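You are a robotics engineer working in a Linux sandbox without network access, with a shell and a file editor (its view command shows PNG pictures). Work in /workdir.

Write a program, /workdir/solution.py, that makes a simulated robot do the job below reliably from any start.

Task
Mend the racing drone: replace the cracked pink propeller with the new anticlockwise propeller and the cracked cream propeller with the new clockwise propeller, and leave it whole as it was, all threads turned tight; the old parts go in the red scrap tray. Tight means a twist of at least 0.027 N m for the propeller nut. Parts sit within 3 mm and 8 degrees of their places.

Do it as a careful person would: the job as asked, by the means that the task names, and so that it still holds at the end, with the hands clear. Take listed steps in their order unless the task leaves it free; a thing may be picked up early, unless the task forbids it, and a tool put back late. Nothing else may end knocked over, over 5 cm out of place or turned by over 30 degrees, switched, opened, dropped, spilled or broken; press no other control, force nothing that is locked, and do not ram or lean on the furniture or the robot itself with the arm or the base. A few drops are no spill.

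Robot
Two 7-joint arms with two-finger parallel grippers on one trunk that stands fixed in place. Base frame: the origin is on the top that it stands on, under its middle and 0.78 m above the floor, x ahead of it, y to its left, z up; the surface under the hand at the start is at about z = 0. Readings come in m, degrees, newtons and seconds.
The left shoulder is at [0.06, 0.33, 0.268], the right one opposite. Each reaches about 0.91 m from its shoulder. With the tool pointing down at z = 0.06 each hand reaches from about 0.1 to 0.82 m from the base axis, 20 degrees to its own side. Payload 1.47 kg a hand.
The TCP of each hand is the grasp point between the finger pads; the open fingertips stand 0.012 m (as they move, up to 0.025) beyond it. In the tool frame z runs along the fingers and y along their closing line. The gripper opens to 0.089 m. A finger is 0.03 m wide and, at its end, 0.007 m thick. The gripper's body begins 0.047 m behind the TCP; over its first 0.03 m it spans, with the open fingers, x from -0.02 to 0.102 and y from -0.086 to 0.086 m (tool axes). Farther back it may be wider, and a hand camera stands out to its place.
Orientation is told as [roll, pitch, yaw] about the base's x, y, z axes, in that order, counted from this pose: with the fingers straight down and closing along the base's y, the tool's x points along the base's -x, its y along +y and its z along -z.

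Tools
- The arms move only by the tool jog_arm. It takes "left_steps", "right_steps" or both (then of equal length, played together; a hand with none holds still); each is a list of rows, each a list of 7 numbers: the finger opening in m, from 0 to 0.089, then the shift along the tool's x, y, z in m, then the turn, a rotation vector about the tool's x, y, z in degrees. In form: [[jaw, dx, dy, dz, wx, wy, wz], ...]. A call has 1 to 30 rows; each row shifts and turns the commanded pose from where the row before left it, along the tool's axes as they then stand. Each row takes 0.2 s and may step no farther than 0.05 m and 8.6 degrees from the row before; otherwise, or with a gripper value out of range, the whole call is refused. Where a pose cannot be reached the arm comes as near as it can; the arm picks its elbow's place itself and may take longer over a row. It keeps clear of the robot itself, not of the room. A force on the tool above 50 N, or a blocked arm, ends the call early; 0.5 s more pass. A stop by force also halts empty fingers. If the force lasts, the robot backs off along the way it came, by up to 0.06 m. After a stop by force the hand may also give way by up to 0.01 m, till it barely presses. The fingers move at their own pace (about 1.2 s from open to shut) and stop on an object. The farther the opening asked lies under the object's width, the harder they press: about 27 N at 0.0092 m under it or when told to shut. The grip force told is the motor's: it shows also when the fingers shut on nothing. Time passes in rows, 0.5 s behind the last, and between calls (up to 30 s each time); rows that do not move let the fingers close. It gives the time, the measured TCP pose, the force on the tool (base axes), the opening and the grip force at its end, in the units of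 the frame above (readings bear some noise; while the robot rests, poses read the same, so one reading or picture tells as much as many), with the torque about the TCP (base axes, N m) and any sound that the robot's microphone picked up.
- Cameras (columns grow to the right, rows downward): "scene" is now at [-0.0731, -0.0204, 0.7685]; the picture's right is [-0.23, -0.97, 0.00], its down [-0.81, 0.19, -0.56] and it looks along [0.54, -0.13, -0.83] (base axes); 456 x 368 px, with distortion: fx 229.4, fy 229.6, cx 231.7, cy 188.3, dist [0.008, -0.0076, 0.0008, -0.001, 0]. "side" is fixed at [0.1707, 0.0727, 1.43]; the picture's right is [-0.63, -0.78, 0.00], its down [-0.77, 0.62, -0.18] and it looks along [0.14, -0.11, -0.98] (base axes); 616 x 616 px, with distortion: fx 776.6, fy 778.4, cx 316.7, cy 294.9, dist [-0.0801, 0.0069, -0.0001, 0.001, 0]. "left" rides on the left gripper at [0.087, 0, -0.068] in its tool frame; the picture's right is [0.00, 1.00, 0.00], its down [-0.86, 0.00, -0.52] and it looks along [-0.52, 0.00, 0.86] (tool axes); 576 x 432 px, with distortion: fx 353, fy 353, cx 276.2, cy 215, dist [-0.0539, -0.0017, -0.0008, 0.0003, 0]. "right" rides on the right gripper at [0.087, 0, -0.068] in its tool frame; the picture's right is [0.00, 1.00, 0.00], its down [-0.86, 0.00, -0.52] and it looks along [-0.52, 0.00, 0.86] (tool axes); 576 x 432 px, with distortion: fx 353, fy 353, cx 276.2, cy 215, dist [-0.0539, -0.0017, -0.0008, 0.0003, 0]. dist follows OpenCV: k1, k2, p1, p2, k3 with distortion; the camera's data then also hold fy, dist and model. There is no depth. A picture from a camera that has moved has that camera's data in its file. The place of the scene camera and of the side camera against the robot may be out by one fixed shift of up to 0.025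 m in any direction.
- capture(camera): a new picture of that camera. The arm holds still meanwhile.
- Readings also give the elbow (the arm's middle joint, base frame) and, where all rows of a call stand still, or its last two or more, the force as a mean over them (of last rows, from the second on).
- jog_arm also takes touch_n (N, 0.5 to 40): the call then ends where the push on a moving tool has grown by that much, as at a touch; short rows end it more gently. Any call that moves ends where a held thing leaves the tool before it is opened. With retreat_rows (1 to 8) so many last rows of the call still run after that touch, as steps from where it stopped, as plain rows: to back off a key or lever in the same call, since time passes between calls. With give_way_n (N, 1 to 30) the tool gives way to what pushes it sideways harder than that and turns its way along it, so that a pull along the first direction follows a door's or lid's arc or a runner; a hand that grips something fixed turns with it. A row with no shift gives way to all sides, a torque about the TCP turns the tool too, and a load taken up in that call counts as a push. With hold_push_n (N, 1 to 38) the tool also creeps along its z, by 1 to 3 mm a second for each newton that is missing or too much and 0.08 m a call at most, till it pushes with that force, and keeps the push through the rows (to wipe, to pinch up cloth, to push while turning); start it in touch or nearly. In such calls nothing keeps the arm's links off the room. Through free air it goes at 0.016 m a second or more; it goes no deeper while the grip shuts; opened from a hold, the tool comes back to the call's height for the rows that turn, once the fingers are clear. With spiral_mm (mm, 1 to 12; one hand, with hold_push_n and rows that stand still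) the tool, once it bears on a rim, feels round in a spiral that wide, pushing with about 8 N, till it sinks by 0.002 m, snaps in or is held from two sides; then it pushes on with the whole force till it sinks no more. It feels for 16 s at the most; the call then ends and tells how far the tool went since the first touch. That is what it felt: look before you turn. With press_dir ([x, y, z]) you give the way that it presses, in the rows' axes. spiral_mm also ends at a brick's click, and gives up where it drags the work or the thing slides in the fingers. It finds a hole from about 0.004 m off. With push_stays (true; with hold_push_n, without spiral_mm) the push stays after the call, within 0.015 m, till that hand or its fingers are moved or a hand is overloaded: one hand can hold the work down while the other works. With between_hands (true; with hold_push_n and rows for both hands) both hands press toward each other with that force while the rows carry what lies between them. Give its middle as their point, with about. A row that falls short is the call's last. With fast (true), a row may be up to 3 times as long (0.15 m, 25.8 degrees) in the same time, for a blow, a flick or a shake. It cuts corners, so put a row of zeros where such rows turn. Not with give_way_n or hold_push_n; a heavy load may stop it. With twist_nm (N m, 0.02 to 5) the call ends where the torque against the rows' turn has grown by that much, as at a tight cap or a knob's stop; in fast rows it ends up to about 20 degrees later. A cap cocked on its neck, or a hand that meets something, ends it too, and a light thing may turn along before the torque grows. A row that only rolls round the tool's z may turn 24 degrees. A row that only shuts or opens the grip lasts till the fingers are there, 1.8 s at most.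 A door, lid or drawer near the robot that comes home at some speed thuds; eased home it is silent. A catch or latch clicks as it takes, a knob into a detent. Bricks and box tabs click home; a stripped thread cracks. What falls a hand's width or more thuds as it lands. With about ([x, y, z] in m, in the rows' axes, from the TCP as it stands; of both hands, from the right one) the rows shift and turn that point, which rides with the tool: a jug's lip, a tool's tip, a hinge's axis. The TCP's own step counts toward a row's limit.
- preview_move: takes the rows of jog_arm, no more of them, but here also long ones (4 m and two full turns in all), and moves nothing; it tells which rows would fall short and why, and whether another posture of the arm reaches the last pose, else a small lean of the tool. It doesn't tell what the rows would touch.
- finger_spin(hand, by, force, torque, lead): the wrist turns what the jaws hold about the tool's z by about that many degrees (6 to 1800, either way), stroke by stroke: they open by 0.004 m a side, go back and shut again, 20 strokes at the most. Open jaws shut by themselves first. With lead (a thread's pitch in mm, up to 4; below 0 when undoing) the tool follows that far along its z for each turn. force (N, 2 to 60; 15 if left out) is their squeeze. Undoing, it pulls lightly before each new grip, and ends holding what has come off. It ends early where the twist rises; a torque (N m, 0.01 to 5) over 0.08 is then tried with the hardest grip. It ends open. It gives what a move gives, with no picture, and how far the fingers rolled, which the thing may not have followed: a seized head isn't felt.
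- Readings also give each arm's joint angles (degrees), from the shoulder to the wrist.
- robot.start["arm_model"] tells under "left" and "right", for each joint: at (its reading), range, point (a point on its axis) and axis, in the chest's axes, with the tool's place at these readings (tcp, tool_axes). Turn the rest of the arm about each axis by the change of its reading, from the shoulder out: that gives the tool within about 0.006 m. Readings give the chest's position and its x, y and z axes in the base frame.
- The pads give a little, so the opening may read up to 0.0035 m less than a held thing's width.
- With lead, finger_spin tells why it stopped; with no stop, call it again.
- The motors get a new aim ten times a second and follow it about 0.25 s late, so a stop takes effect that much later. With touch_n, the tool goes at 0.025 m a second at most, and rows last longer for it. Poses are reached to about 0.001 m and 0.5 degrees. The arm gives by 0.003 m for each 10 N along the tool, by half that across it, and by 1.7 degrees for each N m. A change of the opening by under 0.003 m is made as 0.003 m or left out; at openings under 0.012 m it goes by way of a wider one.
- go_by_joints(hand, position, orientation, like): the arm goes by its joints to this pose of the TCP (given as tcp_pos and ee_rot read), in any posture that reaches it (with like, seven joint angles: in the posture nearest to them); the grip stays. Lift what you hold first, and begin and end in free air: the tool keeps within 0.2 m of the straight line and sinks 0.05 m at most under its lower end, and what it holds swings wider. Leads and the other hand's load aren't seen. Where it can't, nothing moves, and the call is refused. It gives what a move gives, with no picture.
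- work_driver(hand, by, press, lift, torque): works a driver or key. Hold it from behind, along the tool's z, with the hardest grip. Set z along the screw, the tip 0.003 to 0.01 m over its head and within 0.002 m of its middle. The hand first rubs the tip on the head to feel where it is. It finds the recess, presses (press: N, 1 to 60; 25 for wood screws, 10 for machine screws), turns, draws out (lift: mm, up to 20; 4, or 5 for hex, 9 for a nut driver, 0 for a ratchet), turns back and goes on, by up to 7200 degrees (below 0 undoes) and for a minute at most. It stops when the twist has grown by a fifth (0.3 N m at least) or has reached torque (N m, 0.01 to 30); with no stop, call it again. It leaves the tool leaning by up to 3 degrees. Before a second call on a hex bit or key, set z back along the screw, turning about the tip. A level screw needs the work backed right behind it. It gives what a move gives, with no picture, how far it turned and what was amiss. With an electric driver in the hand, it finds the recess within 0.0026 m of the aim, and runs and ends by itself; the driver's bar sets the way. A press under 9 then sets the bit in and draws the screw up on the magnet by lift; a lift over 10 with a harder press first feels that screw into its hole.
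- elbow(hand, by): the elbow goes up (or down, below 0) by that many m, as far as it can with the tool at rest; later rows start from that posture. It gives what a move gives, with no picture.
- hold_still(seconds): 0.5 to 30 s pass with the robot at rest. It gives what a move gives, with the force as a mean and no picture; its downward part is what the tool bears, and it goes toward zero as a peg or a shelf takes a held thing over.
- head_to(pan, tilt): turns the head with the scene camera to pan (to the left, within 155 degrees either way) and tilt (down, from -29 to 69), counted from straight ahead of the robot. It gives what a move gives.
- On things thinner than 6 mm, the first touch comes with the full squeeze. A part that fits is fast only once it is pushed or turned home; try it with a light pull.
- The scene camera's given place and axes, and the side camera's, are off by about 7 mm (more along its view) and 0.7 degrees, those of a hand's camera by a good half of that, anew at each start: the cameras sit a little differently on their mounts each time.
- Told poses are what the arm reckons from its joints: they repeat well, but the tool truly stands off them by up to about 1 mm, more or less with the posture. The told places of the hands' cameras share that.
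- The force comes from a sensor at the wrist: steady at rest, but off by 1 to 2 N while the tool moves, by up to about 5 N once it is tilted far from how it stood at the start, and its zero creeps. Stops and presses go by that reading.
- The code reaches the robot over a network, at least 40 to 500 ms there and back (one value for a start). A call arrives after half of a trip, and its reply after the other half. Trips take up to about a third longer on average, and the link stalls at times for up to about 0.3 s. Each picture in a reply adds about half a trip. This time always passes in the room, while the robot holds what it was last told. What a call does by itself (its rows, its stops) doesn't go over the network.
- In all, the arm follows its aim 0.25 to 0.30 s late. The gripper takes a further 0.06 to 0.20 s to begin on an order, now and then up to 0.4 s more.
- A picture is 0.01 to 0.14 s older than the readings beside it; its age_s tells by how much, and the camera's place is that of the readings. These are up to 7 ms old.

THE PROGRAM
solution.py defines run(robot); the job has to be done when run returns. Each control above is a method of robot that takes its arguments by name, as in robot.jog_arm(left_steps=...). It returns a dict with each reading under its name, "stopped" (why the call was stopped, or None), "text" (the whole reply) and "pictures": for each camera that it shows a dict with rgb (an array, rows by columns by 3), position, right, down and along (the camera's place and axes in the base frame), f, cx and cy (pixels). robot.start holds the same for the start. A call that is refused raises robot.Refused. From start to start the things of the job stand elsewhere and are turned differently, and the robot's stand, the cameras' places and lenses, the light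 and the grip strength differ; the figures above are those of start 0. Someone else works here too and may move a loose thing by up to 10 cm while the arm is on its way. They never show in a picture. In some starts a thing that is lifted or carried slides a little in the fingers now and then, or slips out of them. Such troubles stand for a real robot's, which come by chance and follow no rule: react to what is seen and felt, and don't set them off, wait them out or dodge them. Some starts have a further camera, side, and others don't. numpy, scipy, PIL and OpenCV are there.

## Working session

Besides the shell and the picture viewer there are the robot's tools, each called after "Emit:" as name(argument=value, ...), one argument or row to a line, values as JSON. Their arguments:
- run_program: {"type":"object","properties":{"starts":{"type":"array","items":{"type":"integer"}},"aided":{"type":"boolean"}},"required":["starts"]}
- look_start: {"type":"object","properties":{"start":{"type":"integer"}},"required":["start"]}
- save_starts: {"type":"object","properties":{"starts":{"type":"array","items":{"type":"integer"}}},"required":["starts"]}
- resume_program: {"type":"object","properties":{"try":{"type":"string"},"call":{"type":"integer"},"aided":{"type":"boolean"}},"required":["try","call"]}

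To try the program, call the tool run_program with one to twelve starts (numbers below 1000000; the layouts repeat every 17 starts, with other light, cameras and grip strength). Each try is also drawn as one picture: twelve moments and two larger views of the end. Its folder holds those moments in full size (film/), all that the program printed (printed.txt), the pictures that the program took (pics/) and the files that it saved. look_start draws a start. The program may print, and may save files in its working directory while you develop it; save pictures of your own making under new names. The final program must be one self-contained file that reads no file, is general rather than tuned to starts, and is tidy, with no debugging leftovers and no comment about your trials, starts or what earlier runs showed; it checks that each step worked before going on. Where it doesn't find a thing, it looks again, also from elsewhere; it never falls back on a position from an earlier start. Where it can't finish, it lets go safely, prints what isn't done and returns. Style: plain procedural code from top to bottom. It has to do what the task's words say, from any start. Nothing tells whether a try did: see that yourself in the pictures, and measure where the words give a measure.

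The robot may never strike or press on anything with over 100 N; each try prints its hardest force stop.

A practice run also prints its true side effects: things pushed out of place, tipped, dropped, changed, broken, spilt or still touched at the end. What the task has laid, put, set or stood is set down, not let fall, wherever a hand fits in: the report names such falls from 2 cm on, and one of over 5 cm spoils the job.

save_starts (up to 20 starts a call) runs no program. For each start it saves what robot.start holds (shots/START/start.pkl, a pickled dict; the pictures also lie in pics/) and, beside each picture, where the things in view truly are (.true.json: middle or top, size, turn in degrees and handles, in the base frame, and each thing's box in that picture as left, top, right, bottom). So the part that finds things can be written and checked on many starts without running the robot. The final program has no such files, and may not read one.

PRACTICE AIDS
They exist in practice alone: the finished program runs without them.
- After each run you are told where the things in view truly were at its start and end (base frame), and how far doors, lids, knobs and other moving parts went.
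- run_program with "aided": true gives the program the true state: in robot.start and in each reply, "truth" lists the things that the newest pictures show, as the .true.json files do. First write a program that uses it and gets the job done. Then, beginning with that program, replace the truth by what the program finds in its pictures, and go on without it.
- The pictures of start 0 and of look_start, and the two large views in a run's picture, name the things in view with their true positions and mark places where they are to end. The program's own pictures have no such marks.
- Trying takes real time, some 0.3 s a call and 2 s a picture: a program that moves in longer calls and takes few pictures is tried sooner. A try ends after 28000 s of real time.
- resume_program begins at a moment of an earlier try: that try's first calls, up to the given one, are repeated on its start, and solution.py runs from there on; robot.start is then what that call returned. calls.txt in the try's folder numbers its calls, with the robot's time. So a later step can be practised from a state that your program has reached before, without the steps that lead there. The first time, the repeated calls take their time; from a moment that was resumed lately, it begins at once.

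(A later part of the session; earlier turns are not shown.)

Emit:
run_program(
  starts=[119,120,121,122,123,124,126,127,132,134],
  aided=true,
)

```text
start 119: the program ran to its end; ended at 426 s after 241 calls; force stops 0; side effects: none; picture: runs/046_start119/film.png
truly, at the start (base frame, m): clockwise propeller middle [0.461, -0.05, 0.035], turned -90.0 degrees; anticlockwise propeller middle [0.52, 0.27, 0.024], turned -70.0 degrees; anticlockwise propeller middle [0.332, -0.046, 0.035], turned -90.0 degrees; clockwise propeller middle [0.561, 0.146, 0.024], turned -70.0 degrees; propeller nut middle [0.472, -0.056, 0.041], turned -90.0 degrees; propeller nut middle [0.473, -0.234, 0.041], turned -90.0 degrees; cracked pink propeller middle [0.483, -0.238, 0.035], turned -90.0 degrees; cracked cream propeller middle [0.346, -0.228, 0.035], turned -90.0 degrees; red scrap tray top [0.295, -0.505, 0.004], turned -90.0 degrees; battery connector middle [0.415, -0.11, 0.055], turned to 67.1 degrees (shut 0.0, open 82.0); rear right motor middle [0.472, -0.056, 0.022], turned to -0.0 degrees (shut 0.0, open 360.0); first screw box lid middle [0.555, 0.012, 0.01], turned to -0.0 degrees (shut 0.0, open 150.0); second screw box lid middle [0.555, -0.028, 0.01], turned to -0.0 degrees (shut 0.0, open 150.0); third screw box lid middle [0.555, -0.069, 0.01], turned to -0.0 degrees (shut 0.0, open 150.0); front right motor middle [0.336, -0.058, 0.022], turned to -0.0 degrees (shut 0.0, open 360.0); racing drone middle [0.403, -0.147, 0.047], turned -90.0 degrees
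truly, at the end (base frame, m): clockwise propeller middle [0.458, -0.055, 0.035], turned -86.0 degrees; anticlockwise propeller middle [0.45, 0.073, 0.005], turned -98.0 degrees; anticlockwise propeller middle [0.329, -0.06, 0.035], turned -86.0 degrees; clockwise propeller middle [0.31, -0.484, 0.008], turned -157.0 degrees; propeller nut middle [0.469, -0.061, 0.041], turned -86.0 degrees; propeller nut middle [0.481, -0.238, 0.041], turned -86.0 degrees; propeller nut middle [0.333, -0.072, 0.041], turned -86.0 degrees; propeller nut middle [0.348, -0.25, 0.041], turned 162.0 degrees; cracked pink propeller middle [0.492, -0.242, 0.035], turned -86.0 degrees; cracked cream propeller middle [0.354, -0.26, 0.035], turned 162.0 degrees; red scrap tray top [0.295, -0.505, 0.004], turned -90.0 degrees; spare arm middle [0.289, 0.545, 0.005], turned -90.0 degrees; spare arm middle [0.317, 0.545, 0.005], turned -90.0 degrees; spare parts tray middle [0.327, 0.545, 0.009], turned -90.0 degrees; front left motor middle [0.348, -0.25, 0.022], turned to 247.7 degrees (shut 0.0, open 360.0); spare motor middle [0.355, 0.553, 0.02], turned -110.0 degrees
truly, parts that move: battery connector turns from 0 (shut) to 82 (open) degrees: 67.1 at the start, 67.1 to 67.1 on the way, 67.1 at the end; rear right motor turns from 0 (shut) to 360 (open) degrees: -0 at the start, -0 to -0 on the way, 0 at the end; first screw box lid turns from 0 (shut) to 150 (open) degrees: -0 at the start, -0 to -0 on the way, -0 at the end; second screw box lid turns from 0 (shut) to 150 (open) degrees: -0 at the start, -0 to -0 on the way, -0 at the end; third screw box lid turns from 0 (shut) to 150 (open) degrees: -0 at the start, -0 to -0 on the way, -0 at the end; front right motor turns from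 0 (shut) to 360 (open) degrees: -0 at the start, -0 to -0 on the way, 0 at the end; front left motor turns from 0 (shut) to 360 (open) degrees: -0 at the start, -1.7 to 247.7 on the way, 247.7 at the end; rear left motor turns from 0 (shut) to 360 (open) degrees: -0 at the start, -0 to -0 on the way, -0 at the end

start 120: the program ran to its end; ended at 428 s after 239 calls; force stops 0; side effects: none; picture: runs/046_start120/film.png
truly, at the start (base frame, m): clockwise propeller middle [0.461, -0.15, 0.035], turned -90.0 degrees; anticlockwise propeller middle [0.552, 0.17, 0.024], turned -73.0 degrees; anticlockwise propeller middle [0.332, -0.146, 0.035], turned -90.0 degrees; clockwise propeller middle [0.588, 0.044, 0.024], turned -73.0 degrees; propeller nut middle [0.472, -0.156, 0.041], turned -90.0 degrees; propeller nut middle [0.473, -0.334, 0.041], turned -90.0 degrees; propeller nut middle [0.339, -0.337, 0.041], turned -90.0 degrees; cracked pink propeller middle [0.483, -0.338, 0.035], turned -90.0 degrees; cracked cream propeller middle [0.346, -0.328, 0.035], turned -90.0 degrees; red scrap tray top [0.295, -0.605, 0.004], turned -90.0 degrees; coiled cable middle [0.688, -0.494, 0.467], turned -4.0 degrees; rear right motor middle [0.472, -0.156, 0.022], turned to -0.0 degrees (shut 0.0, open 360.0); first screw box lid middle [0.555, -0.088, 0.01], turned to -0.0 degrees (shut 0.0, open 150.0); battery connector middle [0.415, -0.21, 0.055], turned to 67.1 degrees (shut 0.0, open 82.0); second screw box lid middle [0.555, -0.128, 0.01], turned to -0.0 degrees (shut 0.0, open 150.0); propeller stand middle [0.55, 0.099, 0.015], turned -73.0 degrees
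truly, at the end (base frame, m): clockwise propeller middle [0.464, -0.146, 0.04], turned -102.0 degrees; anticlockwise propeller middle [0.447, -0.098, 0.007], turned -44.0 degrees; anticlockwise propeller middle [0.334, -0.141, 0.038], turned -91.0 degrees; clockwise propeller middle [0.342, -0.545, 0.025], turned -68.0 degrees; propeller nut middle [0.473, -0.155, 0.046], turned -102.0 degrees; propeller nut middle [0.469, -0.333, 0.044], turned -91.0 degrees; propeller nut middle [0.335, -0.332, 0.041], turned -93.0 degrees; cracked pink propeller middle [0.479, -0.337, 0.038], turned -91.0 degrees; cracked cream propeller middle [0.343, -0.324, 0.036], turned -93.0 degrees; red scrap tray top [0.295, -0.605, 0.004], turned -90.0 degrees; red scrap tray middle [0.295, -0.605, 0.013], turned -90.0 degrees; soldering iron cord middle [0.485, -0.727, 0.037]; drinking glass middle [0.605, -0.538, 0.052], turned -90.0 degrees; front left motor middle [0.335, -0.332, 0.023], turned to -1.7 degrees (shut 0.0, open 360.0); rear left motor middle [0.469, -0.333, 0.025], turned to 0.0 degrees (shut 0.0, open 360.0); soldering iron middle [0.663, -0.642, 0.113], turned -91.0 degrees
truly, parts that move: rear right motor turns from 0 (shut) to 360 (open) degrees: -0 at the start, -13.4 to 4.3 on the way, -10.3 at the end; first screw box lid turns from 0 (shut) to 150 (open) degrees: -0 at the start, -0 to -0 on the way, -0 at the end; battery connector turns from 0 (shut) to 82 (open) degrees: 67.1 at the start, 67.1 to 67.1 on the way, 67.1 at the end; second screw box lid turns from 0 (shut) to 150 (open) degrees: -0 at the start, -0 to -0 on the way, -0 at the end; front left motor turns from 0 (shut) to 360 (open) degrees: -0 at the start, -1.7 to -0 on the way, -1.7 at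 the end; front right motor turns from 0 (shut) to 360 (open) degrees: -0 at the start, -0 to -0 on the way, -0 at the end; rear left motor turns from 0 (shut) to 360 (open) degrees: -0 at the start, -0 to -0 on the way, 0 at the end; third screw box lid turns from 0 (shut) to 150 (open) degrees: -0 at the start, -0 to -0 on the way, -0 at the end
FAILED Setback('the propeller slipped out of the fingers')

start 121: the program ran to its end; ended at 17 s after 10 calls; force stops 0; side effects: none; picture: runs/046_start121/film.png
truly, at the start (base frame, m): clockwise propeller middle [0.461, -0.05, 0.035], turned -90.0 degrees; anticlockwise propeller middle [0.51, 0.273, 0.024], turned -68.0 degrees; anticlockwise propeller middle [0.332, -0.046, 0.035], turned -90.0 degrees; clockwise propeller middle [0.556, 0.151, 0.024], turned -68.0 degrees; propeller nut middle [0.472, -0.056, 0.041], turned -90.0 degrees; propeller nut middle [0.473, -0.234, 0.041], turned -90.0 degrees; propeller nut middle [0.336, -0.058, 0.041], turned -90.0 degrees; propeller nut middle [0.339, -0.237, 0.041], turned -90.0 degrees; cracked pink propeller middle [0.483, -0.238, 0.035], turned -90.0 degrees; cracked cream propeller middle [0.346, -0.228, 0.035], turned -90.0 degrees; red scrap tray top [0.295, -0.505, 0.004], turned -90.0 degrees; soldering iron cord middle [0.485, -0.627, 0.037]; red scrap tray middle [0.295, -0.505, 0.013], turned -90.0 degrees; soldering iron middle [0.663, -0.542, 0.113], turned -91.0 degrees; drinking glass middle [0.605, -0.438, 0.052], turned -90.0 degrees; tip sponge middle [0.618, -0.55, 0.041], turned -90.0 degrees
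truly, at the end (base frame, m): clockwise propeller middle [0.461, -0.05, 0.035], turned -90.0 degrees; anticlockwise propeller middle [0.51, 0.273, 0.024], turned -68.0 degrees; anticlockwise propeller middle [0.332, -0.046, 0.035], turned -90.0 degrees; clockwise propeller middle [0.556, 0.151, 0.024], turned -68.0 degrees; propeller nut middle [0.472, -0.056, 0.041], turned -90.0 degrees; propeller nut middle [0.473, -0.234, 0.041], turned -90.0 degrees; propeller nut middle [0.336, -0.058, 0.041], turned -90.0 degrees; propeller nut middle [0.339, -0.237, 0.041], turned -90.0 degrees; cracked pink propeller middle [0.483, -0.238, 0.035], turned -90.0 degrees; cracked cream propeller middle [0.346, -0.228, 0.035], turned -90.0 degrees; red scrap tray top [0.295, -0.505, 0.004], turned -90.0 degrees; front left motor middle [0.339, -0.237, 0.022], turned to -0.0 degrees (shut 0.0, open 360.0); racing drone middle [0.403, -0.147, 0.047], turned -90.0 degrees; rear left motor middle [0.473, -0.234, 0.022], turned to -0.0 degrees (shut 0.0, open 360.0); battery connector middle [0.415, -0.11, 0.055], turned to 67.1 degrees (shut 0.0, open 82.0); silicone repair mat middle [0.433, -0.166, 0.004], turned -90.0 degrees
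truly, parts that move: battery connector turns from 0 (shut) to 82 (open) degrees: 67.1 at the start, 67.1 to 67.1 on the way, 67.1 at the end; front left motor turns from 0 (shut) to 360 (open) degrees: -0 at the start, -0 to -0 on the way, -0 at the end; front right motor turns from 0 (shut) to 360 (open) degrees: -0 at the start, -0 to -0 on the way, -0 at the end; rear left motor turns from 0 (shut) to 360 (open) degrees: -0 at the start, -0 to -0 on the way, -0 at the end
FAILED Setback('the motor is no longer where it was')

start 122: the program ran to its end; ended at 310 s after 186 calls; force stops 0; side effects: none; picture: runs/046_start122/film.png
truly, at the start (base frame, m): clockwise propeller middle [0.411, -0.1, 0.035], turned -90.0 degrees; anticlockwise propeller middle [0.503, 0.221, 0.024], turned -103.0 degrees; anticlockwise propeller middle [0.282, -0.096, 0.035], turned -90.0 degrees; clockwise propeller middle [0.471, 0.095, 0.024], turned -103.0 degrees; propeller nut middle [0.422, -0.106, 0.041], turned -90.0 degrees; propeller nut middle [0.423, -0.284, 0.041], turned -90.0 degrees; propeller nut middle [0.286, -0.108, 0.041], turned -90.0 degrees; propeller nut middle [0.289, -0.287, 0.041], turned -90.0 degrees; cracked pink propeller middle [0.433, -0.288, 0.035], turned -90.0 degrees; cracked cream propeller middle [0.296, -0.278, 0.035], turned -90.0 degrees; red scrap tray top [0.245, -0.555, 0.004], turned -90.0 degrees; coiled cable middle [0.638, -0.444, 0.467], turned -4.0 degrees; battery connector middle [0.365, -0.16, 0.055], turned to 67.1 degrees (shut 0.0, open 82.0); rear right motor middle [0.422, -0.106, 0.022], turned to -0.0 degrees (shut 0.0, open 360.0); front right motor middle [0.286, -0.108, 0.022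], turned to -0.0 degrees (shut 0.0, open 360.0); first screw box lid middle [0.505, -0.037, 0.01], turned to -0.0 degrees (shut 0.0, open 150.0)
truly, at the end (base frame, m): clockwise propeller middle [0.409, -0.097, 0.035], turned -98.0 degrees; anticlockwise propeller middle [0.368, -0.155, 0.018], turned -124.0 degrees; anticlockwise propeller middle [0.279, -0.096, 0.035], turned -92.0 degrees; clockwise propeller middle [0.382, -0.021, 0.008], turned -38.0 degrees; propeller nut middle [0.418, -0.105, 0.041], turned -98.0 degrees; propeller nut middle [0.421, -0.283, 0.041], turned -89.0 degrees; propeller nut middle [0.282, -0.108, 0.041], turned -92.0 degrees; propeller nut middle [0.287, -0.287, 0.041], turned -89.0 degrees; cracked pink propeller middle [0.431, -0.287, 0.035], turned -89.0 degrees; cracked cream propeller middle [0.294, -0.278, 0.035], turned -89.0 degrees; red scrap tray top [0.245, -0.555, 0.004], turned -90.0 degrees; spare motor middle [0.312, 0.547, 0.02], turned -35.0 degrees; spare parts tray middle [0.277, 0.495, 0.009], turned -90.0 degrees; spare motor middle [0.305, 0.503, 0.02], turned -110.0 degrees; spare motor middle [0.307, 0.46, 0.02], turned -90.0 degrees; front left motor middle [0.287, -0.287, 0.022], turned to -0.0 degrees (shut 0.0, open 360.0)
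truly, parts that move: battery connector turns from 0 (shut) to 82 (open) degrees: 67.1 at the start, 67.1 to 67.1 on the way, 67.1 at the end; rear right motor turns from 0 (shut) to 360 (open) degrees: -0 at the start, -8.7 to 0.3 on the way, -8.2 at the end; front right motor turns from 0 (shut) to 360 (open) degrees: -0 at the start, -2.5 to -0 on the way, -2.4 at the end; first screw box lid turns from 0 (shut) to 150 (open) degrees: -0 at the start, -0 to -0 on the way, -0 at the end; front left motor turns from 0 (shut) to 360 (open) degrees: -0 at the start, -0 to -0 on the way, -0 at the end; rear left motor turns from 0 (shut) to 360 (open) degrees: -0 at the start, -0 to -0 on the way, 0 at the end; second screw box lid turns from 0 (shut) to 150 (open) degrees: -0 at the start, -0 to -0 on the way, -0 at the end; third screw box lid turns from 0 (shut) to 150 (open) degrees: -0 at the start, -0 to -0 on the way, -0 at the end

start 123: the program ran to its end; ended at 196 s after 130 calls; force stops 9, the hardest at 60 N; side effects: none; picture: runs/046_start123/film.png
truly, at the start (base frame, m): clockwise propeller middle [0.411, -0.05, 0.035], turned -90.0 degrees; anticlockwise propeller middle [0.429, 0.264, 0.024], turned -87.0 degrees; anticlockwise propeller middle [0.282, -0.046, 0.035], turned -90.0 degrees; clockwise propeller middle [0.433, 0.133, 0.024], turned -87.0 degrees; propeller nut middle [0.422, -0.056, 0.041], turned -90.0 degrees; propeller nut middle [0.423, -0.234, 0.041], turned -90.0 degrees; propeller nut middle [0.286, -0.058, 0.041], turned -90.0 degrees; propeller nut middle [0.289, -0.237, 0.041], turned -90.0 degrees; cracked pink propeller middle [0.433, -0.238, 0.035], turned -90.0 degrees; cracked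 cream propeller middle [0.296, -0.228, 0.035], turned -90.0 degrees; red scrap tray top [0.245, -0.505, 0.004], turned -90.0 degrees; soldering iron middle [0.613, -0.542, 0.113], turned -91.0 degrees; soldering iron cord middle [0.435, -0.627, 0.037]; drinking glass middle [0.555, -0.438, 0.052], turned -90.0 degrees; tip sponge middle [0.568, -0.55, 0.041], turned -90.0 degrees; coiled cable middle [0.638, -0.394, 0.467], turned -4.0 degrees
truly, at the end (base frame, m): clockwise propeller middle [0.411, -0.05, 0.035], turned -90.0 degrees; anticlockwise propeller middle [0.376, 0.11, 0.012], turned -114.0 degrees; anticlockwise propeller middle [0.282, -0.046, 0.035], turned -90.0 degrees; clockwise propeller middle [0.423, 0.124, 0.024], turned -50.0 degrees; propeller nut middle [0.422, -0.056, 0.041], turned -90.0 degrees; propeller nut middle [0.423, -0.234, 0.041], turned -90.0 degrees; propeller nut middle [0.286, -0.058, 0.041], turned -90.0 degrees; propeller nut middle [0.289, -0.237, 0.041], turned -90.0 degrees; cracked pink propeller middle [0.433, -0.238, 0.035], turned -90.0 degrees; cracked cream propeller middle [0.296, -0.228, 0.035], turned -90.0 degrees; red scrap tray top [0.245, -0.505, 0.004], turned -90.0 degrees; spare arm middle [0.239, 0.545, 0.005], turned -90.0 degrees; spare arm middle [0.267, 0.545, 0.005], turned -90.0 degrees; spare parts tray middle [0.277, 0.545, 0.009], turned -90.0 degrees; spare motor middle [0.305, 0.553, 0.02], turned -110.0 degrees; spare motor middle [0.307, 0.51, 0.02], turned -90.0 degrees
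truly, parts that move: battery connector turns from 0 (shut) to 82 (open) degrees: 67.1 at the start, 67.1 to 67.1 on the way, 67.1 at the end; front right motor turns from 0 (shut) to 360 (open) degrees: -0 at the start, -0 to -0 on the way, -0 at the end; front left motor turns from 0 (shut) to 360 (open) degrees: -0 at the start, -0 to -0 on the way, -0 at the end; rear left motor turns from 0 (shut) to 360 (open) degrees: -0 at the start, -0 to -0 on the way, -0 at the end; first screw box lid turns from 0 (shut) to 150 (open) degrees: -0 at the start, -0 to -0 on the way, -0 at the end; rear right motor turns from 0 (shut) to 360 (open) degrees: -0 at the start, -0 to -0 on the way, -0 at the end; second screw box lid turns from 0 (shut) to 150 (open) degrees: -0 at the start, -0 to -0 on the way, -0 at the end

start 124: the program ran to its end; ended at 234 s after 152 calls; force stops 0; side effects: none; picture: runs/046_start124/film.png
truly, at the start (base frame, m): clockwise propeller middle [0.461, -0.05, 0.035], turned -90.0 degrees; anticlockwise propeller middle [0.514, 0.279, 0.024], turned -64.0 degrees; anticlockwise propeller middle [0.332, -0.046, 0.035], turned -90.0 degrees; clockwise propeller middle [0.569, 0.16, 0.024], turned -64.0 degrees; propeller nut middle [0.472, -0.056, 0.041], turned -90.0 degrees; propeller nut middle [0.473, -0.234, 0.041], turned -90.0 degrees; propeller nut middle [0.336, -0.058, 0.041], turned -90.0 degrees; propeller nut middle [0.339, -0.237, 0.041], turned -90.0 degrees; cracked pink propeller middle [0.483, -0.238, 0.035], turned -90.0 degrees; cracked cream propeller middle [0.346, -0.228, 0.035], turned -90.0 degrees; red scrap tray top [0.295, -0.505, 0.004], turned -90.0 degrees; drinking glass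 middle [0.605, -0.438, 0.052], turned -90.0 degrees; soldering iron middle [0.663, -0.542, 0.113], turned -91.0 degrees; battery connector middle [0.415, -0.11, 0.055], turned to 67.1 degrees (shut 0.0, open 82.0); rear right motor middle [0.472, -0.056, 0.022], turned to -0.0 degrees (shut 0.0, open 360.0); coiled cable middle [0.688, -0.394, 0.467], turned -4.0 degrees
truly, at the end (base frame, m): clockwise propeller middle [0.461, -0.05, 0.035], turned -90.0 degrees; anticlockwise propeller middle [0.464, 0.159, 0.007], turned -87.0 degrees; anticlockwise propeller middle [0.332, -0.046, 0.035], turned -90.0 degrees; clockwise propeller middle [0.466, 0.197, 0.006], turned -131.0 degrees; propeller nut middle [0.472, -0.056, 0.041], turned -90.0 degrees; propeller nut middle [0.473, -0.234, 0.041], turned -90.0 degrees; propeller nut middle [0.336, -0.058, 0.041], turned -90.0 degrees; propeller nut middle [0.339, -0.237, 0.041], turned -90.0 degrees; cracked pink propeller middle [0.483, -0.238, 0.035], turned -90.0 degrees; cracked cream propeller middle [0.346, -0.228, 0.035], turned -90.0 degrees; red scrap tray top [0.295, -0.505, 0.004], turned -90.0 degrees; spare arm middle [0.289, 0.545, 0.005], turned -90.0 degrees; spare arm middle [0.317, 0.545, 0.005], turned -90.0 degrees; spare parts tray middle [0.327, 0.545, 0.009], turned -90.0 degrees; front left motor middle [0.339, -0.237, 0.022], turned to -0.0 degrees (shut 0.0, open 360.0); spare motor middle [0.355, 0.553, 0.02], turned -110.0 degrees
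truly, parts that move: battery connector turns from 0 (shut) to 82 (open) degrees: 67.1 at the start, 67.1 to 67.1 on the way, 67.1 at the end; rear right motor turns from 0 (shut) to 360 (open) degrees: -0 at the start, -0 to -0 on the way, -0 at the end; front left motor turns from 0 (shut) to 360 (open) degrees: -0 at the start, -0 to -0 on the way, -0 at the end; front right motor turns from 0 (shut) to 360 (open) degrees: -0 at the start, -0 to -0 on the way, -0 at the end; rear left motor turns from 0 (shut) to 360 (open) degrees: -0 at the start, -0 to -0 on the way, -0 at the end; first screw box lid turns from 0 (shut) to 150 (open) degrees: -0 at the start, -0 to -0 on the way, -0 at the end; second screw box lid turns from 0 (shut) to 150 (open) degrees: -0 at the start, -0 to -0 on the way, -0 at the end

start 126: the program ran to its end; ended at 406 s after 213 calls; force stops 0; side effects: none; picture: runs/046_start126/film.png
truly, at the start (base frame, m): clockwise propeller middle [0.461, -0.1, 0.035], turned -90.0 degrees; anticlockwise propeller middle [0.527, 0.221, 0.024], turned -100.0 degrees; anticlockwise propeller middle [0.332, -0.096, 0.035], turned -90.0 degrees; clockwise propeller middle [0.502, 0.093, 0.024], turned -100.0 degrees; propeller nut middle [0.472, -0.106, 0.041], turned -90.0 degrees; propeller nut middle [0.473, -0.284, 0.041], turned -90.0 degrees; propeller nut middle [0.339, -0.287, 0.041], turned -90.0 degrees; cracked pink propeller middle [0.483, -0.288, 0.035], turned -90.0 degrees; cracked cream propeller middle [0.346, -0.278, 0.035], turned -90.0 degrees; battery connector middle [0.415, -0.16, 0.055], turned to 67.1 degrees (shut 0.0, open 82.0); rear right motor middle [0.472, -0.106, 0.022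], turned to -0.0 degrees (shut 0.0, open 360.0); front right motor middle [0.336, -0.108, 0.022], turned to -0.0 degrees (shut 0.0, open 360.0); racing drone middle [0.403, -0.197, 0.047], turned -90.0 degrees; second screw box lid middle [0.555, -0.077, 0.01], turned to -0.0 degrees (shut 0.0, open 150.0); third screw box lid middle [0.555, -0.119, 0.01], turned to -0.0 degrees (shut 0.0, open 150.0); first screw box lid middle [0.555, -0.037, 0.01], turned to -0.0 degrees (shut 0.0, open 150.0)
truly, at the end (base frame, m): clockwise propeller middle [0.457, -0.1, 0.04], turned -129.0 degrees; anticlockwise propeller middle [0.477, -0.435, 0.008], turned 146.0 degrees; anticlockwise propeller middle [0.331, -0.159, 0.035], turned -70.0 degrees; clockwise propeller middle [0.416, -0.056, 0.007], turned -63.0 degrees; propeller nut middle [0.461, -0.111, 0.046], turned -129.0 degrees; propeller nut middle [0.536, -0.273, 0.046], turned -63.0 degrees; propeller nut middle [0.338, -0.169, 0.042], turned -70.0 degrees; propeller nut middle [0.415, -0.331, 0.042], turned -111.0 degrees; cracked pink propeller middle [0.547, -0.272, 0.04], turned -63.0 degrees; cracked cream propeller middle [0.425, -0.325, 0.036], turned -112.0 degrees; red scrap tray top [0.295, -0.555, 0.004], turned -90.0 degrees; spare arm middle [0.289, 0.495, 0.005], turned -90.0 degrees; spare arm middle [0.317, 0.495, 0.005], turned -90.0 degrees; spare parts tray middle [0.327, 0.495, 0.009], turned -90.0 degrees; front left motor middle [0.416, -0.331, 0.023], turned to -46.3 degrees (shut 0.0, open 360.0); spare motor middle [0.362, 0.547, 0.02], turned -35.0 degrees
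truly, parts that move: battery connector turns from 0 (shut) to 82 (open) degrees: 67.1 at the start, 67.1 to 67.1 on the way, 67.1 at the end; rear right motor turns from 0 (shut) to 360 (open) degrees: -0 at the start, -73.6 to -0 on the way, -63 at the end; front right motor turns from 0 (shut) to 360 (open) degrees: -0 at the start, -4.7 to -0 on the way, -4.7 at the end; second screw box lid turns from 0 (shut) to 150 (open) degrees: -0 at the start, -0 to -0 on the way, -0 at the end; third screw box lid turns from 0 (shut) to 150 (open) degrees: -0 at the start, -0 to -0 on the way, -0 at the end; first screw box lid turns from 0 (shut) to 150 (open) degrees: -0 at the start, -0 to -0 on the way, -0 at the end; front left motor turns from 0 (shut) to 360 (open) degrees: -0 at the start, -65.2 to 0.4 on the way, -46.3 at the end; rear left motor turns from 0 (shut) to 360 (open) degrees: -0 at the start, -0 to 2.8 on the way, 2.8 at the end

start 127: the program ran to its end; ended at 361 s after 224 calls; force stops 4, the hardest at 50 N; side effects: none; picture: runs/046_start127/film.png
truly, at the start (base frame, m): clockwise propeller middle [0.411, 0.0, 0.035], turned -90.0 degrees; anticlockwise propeller middle [0.485, 0.321, 0.024], turned -102.0 degrees; anticlockwise propeller middle [0.282, 0.004, 0.035], turned -90.0 degrees; clockwise propeller middle [0.455, 0.194, 0.024], turned -102.0 degrees; propeller nut middle [0.422, -0.006, 0.041], turned -90.0 degrees; propeller nut middle [0.423, -0.184, 0.041], turned -90.0 degrees; propeller nut middle [0.286, -0.008, 0.041], turned -90.0 degrees; propeller nut middle [0.289, -0.187, 0.041], turned -90.0 degrees; cracked pink propeller middle [0.433, -0.188, 0.035], turned -90.0 degrees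; cracked cream propeller middle [0.296, -0.178, 0.035], turned -90.0 degrees; red scrap tray top [0.245, -0.455, 0.004], turned -90.0 degrees; coiled cable middle [0.638, -0.344, 0.467], turned -4.0 degrees; soldering iron middle [0.613, -0.492, 0.113], turned -91.0 degrees; drinking glass middle [0.556, -0.388, 0.052], turned -90.0 degrees; battery connector middle [0.365, -0.06, 0.055], turned to 67.1 degrees (shut 0.0, open 82.0); masking tape middle [0.678, -0.509, 0.473], turned -106.0 degrees
truly, at the end (base frame, m): clockwise propeller middle [0.408, -0.003, 0.035], turned -90.0 degrees; anticlockwise propeller middle [0.442, -0.317, 0.007], turned -94.0 degrees; anticlockwise propeller middle [0.28, 0.001, 0.035], turned -94.0 degrees; clockwise propeller middle [0.303, -0.23, 0.018], turned -83.0 degrees; propeller nut middle [0.418, -0.009, 0.041], turned -90.0 degrees; propeller nut middle [0.42, -0.187, 0.041], turned -90.0 degrees; propeller nut middle [0.282, -0.011, 0.041], turned -94.0 degrees; propeller nut middle [0.286, -0.19, 0.041], turned -106.0 degrees; cracked pink propeller middle [0.43, -0.191, 0.035], turned -90.0 degrees; cracked cream propeller middle [0.295, -0.184, 0.035], turned -106.0 degrees; red scrap tray top [0.245, -0.455, 0.004], turned -90.0 degrees; spare arm middle [0.267, 0.595, 0.005], turned -90.0 degrees; spare parts tray middle [0.277, 0.595, 0.009], turned -90.0 degrees; spare motor middle [0.307, 0.56, 0.02], turned -90.0 degrees; spare motor middle [0.305, 0.603, 0.02], turned -110.0 degrees; spare motor middle [0.312, 0.647, 0.02], turned -35.0 degrees
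truly, parts that move: battery connector turns from 0 (shut) to 82 (open) degrees: 67.1 at the start, 67.1 to 67.1 on the way, 67.1 at the end; front left motor turns from 0 (shut) to 360 (open) degrees: -0 at the start, -16.6 to 9.6 on the way, -16.2 at the end; front right motor turns from 0 (shut) to 360 (open) degrees: -0 at the start, -3.8 to -0 on the way, -3.8 at the end; rear left motor turns from 0 (shut) to 360 (open) degrees: -0 at the start, -0 to -0 on the way, 0 at the end; elastic band over the drivers slides from 0 (shut) to 18 (open) mm: -0 at the start, -0 to -0 on the way, -0 at the end; first screw box lid turns from 0 (shut) to 150 (open) degrees: -0 at the start, -0 to -0 on the way, -0 at the end; second screw box lid turns from 0 (shut) to 150 (open) degrees: -0 at the start, -0 to -0 on the way, -0 at the end; rear right motor turns from 0 (shut) to 360 (open) degrees: -0 at the start, -0 to -0 on the way, 0 at the end

start 132: the program ran to its end; ended at 341 s after 204 calls; force stops 0; side effects: none; picture: runs/046_start132/film.png
truly, at the start (base frame, m): clockwise propeller middle [0.461, -0.05, 0.035], turned -90.0 degrees; anticlockwise propeller middle [0.486, 0.276, 0.024], turned -81.0 degrees; anticlockwise propeller middle [0.332, -0.046, 0.035], turned -90.0 degrees; clockwise propeller middle [0.505, 0.147, 0.024], turned -81.0 degrees; propeller nut middle [0.472, -0.056, 0.041], turned -90.0 degrees; propeller nut middle [0.473, -0.234, 0.041], turned -90.0 degrees; propeller nut middle [0.336, -0.058, 0.041], turned -90.0 degrees; propeller nut middle [0.339, -0.237, 0.041], turned -90.0 degrees; cracked pink propeller middle [0.483, -0.238, 0.035], turned -90.0 degrees; cracked cream propeller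 middle [0.346, -0.228, 0.035], turned -90.0 degrees; red scrap tray top [0.295, -0.505, 0.004], turned -90.0 degrees; battery connector middle [0.415, -0.11, 0.055], turned to 67.1 degrees (shut 0.0, open 82.0); rear right motor middle [0.472, -0.056, 0.022], turned to -0.0 degrees (shut 0.0, open 360.0); first screw box lid middle [0.555, 0.012, 0.01], turned to -0.0 degrees (shut 0.0, open 150.0); second screw box lid middle [0.555, -0.028, 0.01], turned to -0.0 degrees (shut 0.0, open 150.0); coiled cable middle [0.688, -0.394, 0.467], turned -4.0 degrees
truly, at the end (base frame, m): clockwise propeller middle [0.459, -0.046, 0.035], turned -98.0 degrees; anticlockwise propeller middle [0.379, -0.274, 0.015], turned -121.0 degrees; anticlockwise propeller middle [0.329, -0.045, 0.035], turned -89.0 degrees; clockwise propeller middle [0.474, -0.355, 0.009], turned 143.0 degrees; propeller nut middle [0.469, -0.054, 0.041], turned -99.0 degrees; propeller nut middle [0.472, -0.232, 0.041], turned -89.0 degrees; propeller nut middle [0.333, -0.058, 0.041], turned -89.0 degrees; propeller nut middle [0.338, -0.237, 0.041], turned -82.0 degrees; cracked pink propeller middle [0.483, -0.236, 0.035], turned -89.0 degrees; cracked cream propeller middle [0.344, -0.227, 0.035], turned -82.0 degrees; red scrap tray top [0.295, -0.505, 0.004], turned -90.0 degrees; spare arm middle [0.289, 0.545, 0.005], turned -90.0 degrees; spare arm middle [0.317, 0.545, 0.005], turned -90.0 degrees; spare parts tray middle [0.327, 0.545, 0.009], turned -90.0 degrees; front left motor middle [0.338, -0.237, 0.022], turned to 7.2 degrees (shut 0.0, open 360.0); spare motor middle [0.355, 0.553, 0.02], turned -110.0 degrees
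truly, parts that move: battery connector turns from 0 (shut) to 82 (open) degrees: 67.1 at the start, 67.1 to 67.1 on the way, 67.1 at the end; rear right motor turns from 0 (shut) to 360 (open) degrees: -0 at the start, -9.7 to -0 on the way, -9.6 at the end; first screw box lid turns from 0 (shut) to 150 (open) degrees: -0 at the start, -0 to -0 on the way, -0 at the end; second screw box lid turns from 0 (shut) to 150 (open) degrees: -0 at the start, -0 to -0 on the way, -0 at the end; front right motor turns from 0 (shut) to 360 (open) degrees: -0 at the start, -0 to -0 on the way, -0 at the end; front left motor turns from 0 (shut) to 360 (open) degrees: -0 at the start, -0 to 7.2 on the way, 7.2 at the end; rear left motor turns from 0 (shut) to 360 (open) degrees: -0 at the start, -0 to -0 on the way, 0 at the end; third screw box lid turns from 0 (shut) to 150 (open) degrees: -0 at the start, -0 to -0 on the way, -0 at the end

start 134: the program ran to its end; ended at 293 s after 185 calls; force stops 0; side effects: none; picture: runs/046_start134/film.png
truly, at the start (base frame, m): clockwise propeller middle [0.461, -0.1, 0.035], turned -90.0 degrees; anticlockwise propeller middle [0.548, 0.231, 0.024], turned -90.0 degrees; anticlockwise propeller middle [0.332, -0.096, 0.035], turned -90.0 degrees; clockwise propeller middle [0.545, 0.1, 0.024], turned -90.0 degrees; propeller nut middle [0.472, -0.106, 0.041], turned -90.0 degrees; propeller nut middle [0.473, -0.284, 0.041], turned -90.0 degrees; propeller nut middle [0.336, -0.108, 0.041], turned -90.0 degrees; propeller nut middle [0.339, -0.287, 0.041], turned -90.0 degrees; cracked pink propeller middle [0.483, -0.288, 0.035], turned -90.0 degrees; cracked cream propeller middle [0.346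, -0.278, 0.035], turned -90.0 degrees; red scrap tray top [0.295, -0.555, 0.004], turned -90.0 degrees; battery connector middle [0.415, -0.16, 0.055], turned to 67.1 degrees (shut 0.0, open 82.0); front right motor middle [0.336, -0.108, 0.022], turned to -0.0 degrees (shut 0.0, open 360.0); rear right motor middle [0.472, -0.106, 0.022], turned to -0.0 degrees (shut 0.0, open 360.0); coiled cable middle [0.688, -0.444, 0.467], turned -4.0 degrees; racing drone middle [0.403, -0.197, 0.047], turned -90.0 degrees
truly, at the end (base frame, m): clockwise propeller middle [0.439, -0.105, 0.035], turned -91.0 degrees; anticlockwise propeller middle [0.397, -0.063, 0.007], turned -101.0 degrees; anticlockwise propeller middle [0.31, -0.112, 0.035], turned -86.0 degrees; clockwise propeller middle [0.394, 0.061, 0.004], turned 8.0 degrees; propeller nut middle [0.45, -0.112, 0.041], turned -91.0 degrees; propeller nut middle [0.464, -0.289, 0.041], turned -86.0 degrees; propeller nut middle [0.314, -0.124, 0.041], turned -86.0 degrees; propeller nut middle [0.331, -0.302, 0.041], turned -86.0 degrees; cracked pink propeller middle [0.475, -0.293, 0.035], turned -86.0 degrees; cracked cream propeller middle [0.337, -0.293, 0.035], turned -86.0 degrees; red scrap tray top [0.295, -0.555, 0.004], turned -90.0 degrees; spare arm middle [0.289, 0.495, 0.005], turned -90.0 degrees; front left motor middle [0.331, -0.302, 0.022], turned to -0.0 degrees (shut 0.0, open 360.0); spare arm middle [0.317, 0.495, 0.005], turned -90.0 degrees; spare parts tray middle [0.327, 0.495, 0.009], turned -90.0 degrees; spare motor middle [0.362, 0.547, 0.02], turned -35.0 degrees
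truly, parts that move: battery connector turns from 0 (shut) to 82 (open) degrees: 67.1 at the start, 67.1 to 67.1 on the way, 67.1 at the end; front right motor turns from 0 (shut) to 360 (open) degrees: -0 at the start, -0 to -0 on the way, -0 at the end; rear right motor turns from 0 (shut) to 360 (open) degrees: -0 at the start, -6.5 to -0 on the way, -5.1 at the end; front left motor turns from 0 (shut) to 360 (open) degrees: -0 at the start, -0 to -0 on the way, -0 at the end; rear left motor turns from 0 (shut) to 360 (open) degrees: -0 at the start, -0 to -0 on the way, 0 at the end; first screw box lid turns from 0 (shut) to 150 (open) degrees: -0 at the start, -0 to -0 on the way, -0 at the end; second screw box lid turns from 0 (shut) to 150 (open) degrees: -0 at the start, -0 to -0 on the way, -0 at the end; third screw box lid turns from 0 (shut) to 150 (open) degrees: -0 at the start, -0 to -0 on the way, -0 at the end
```

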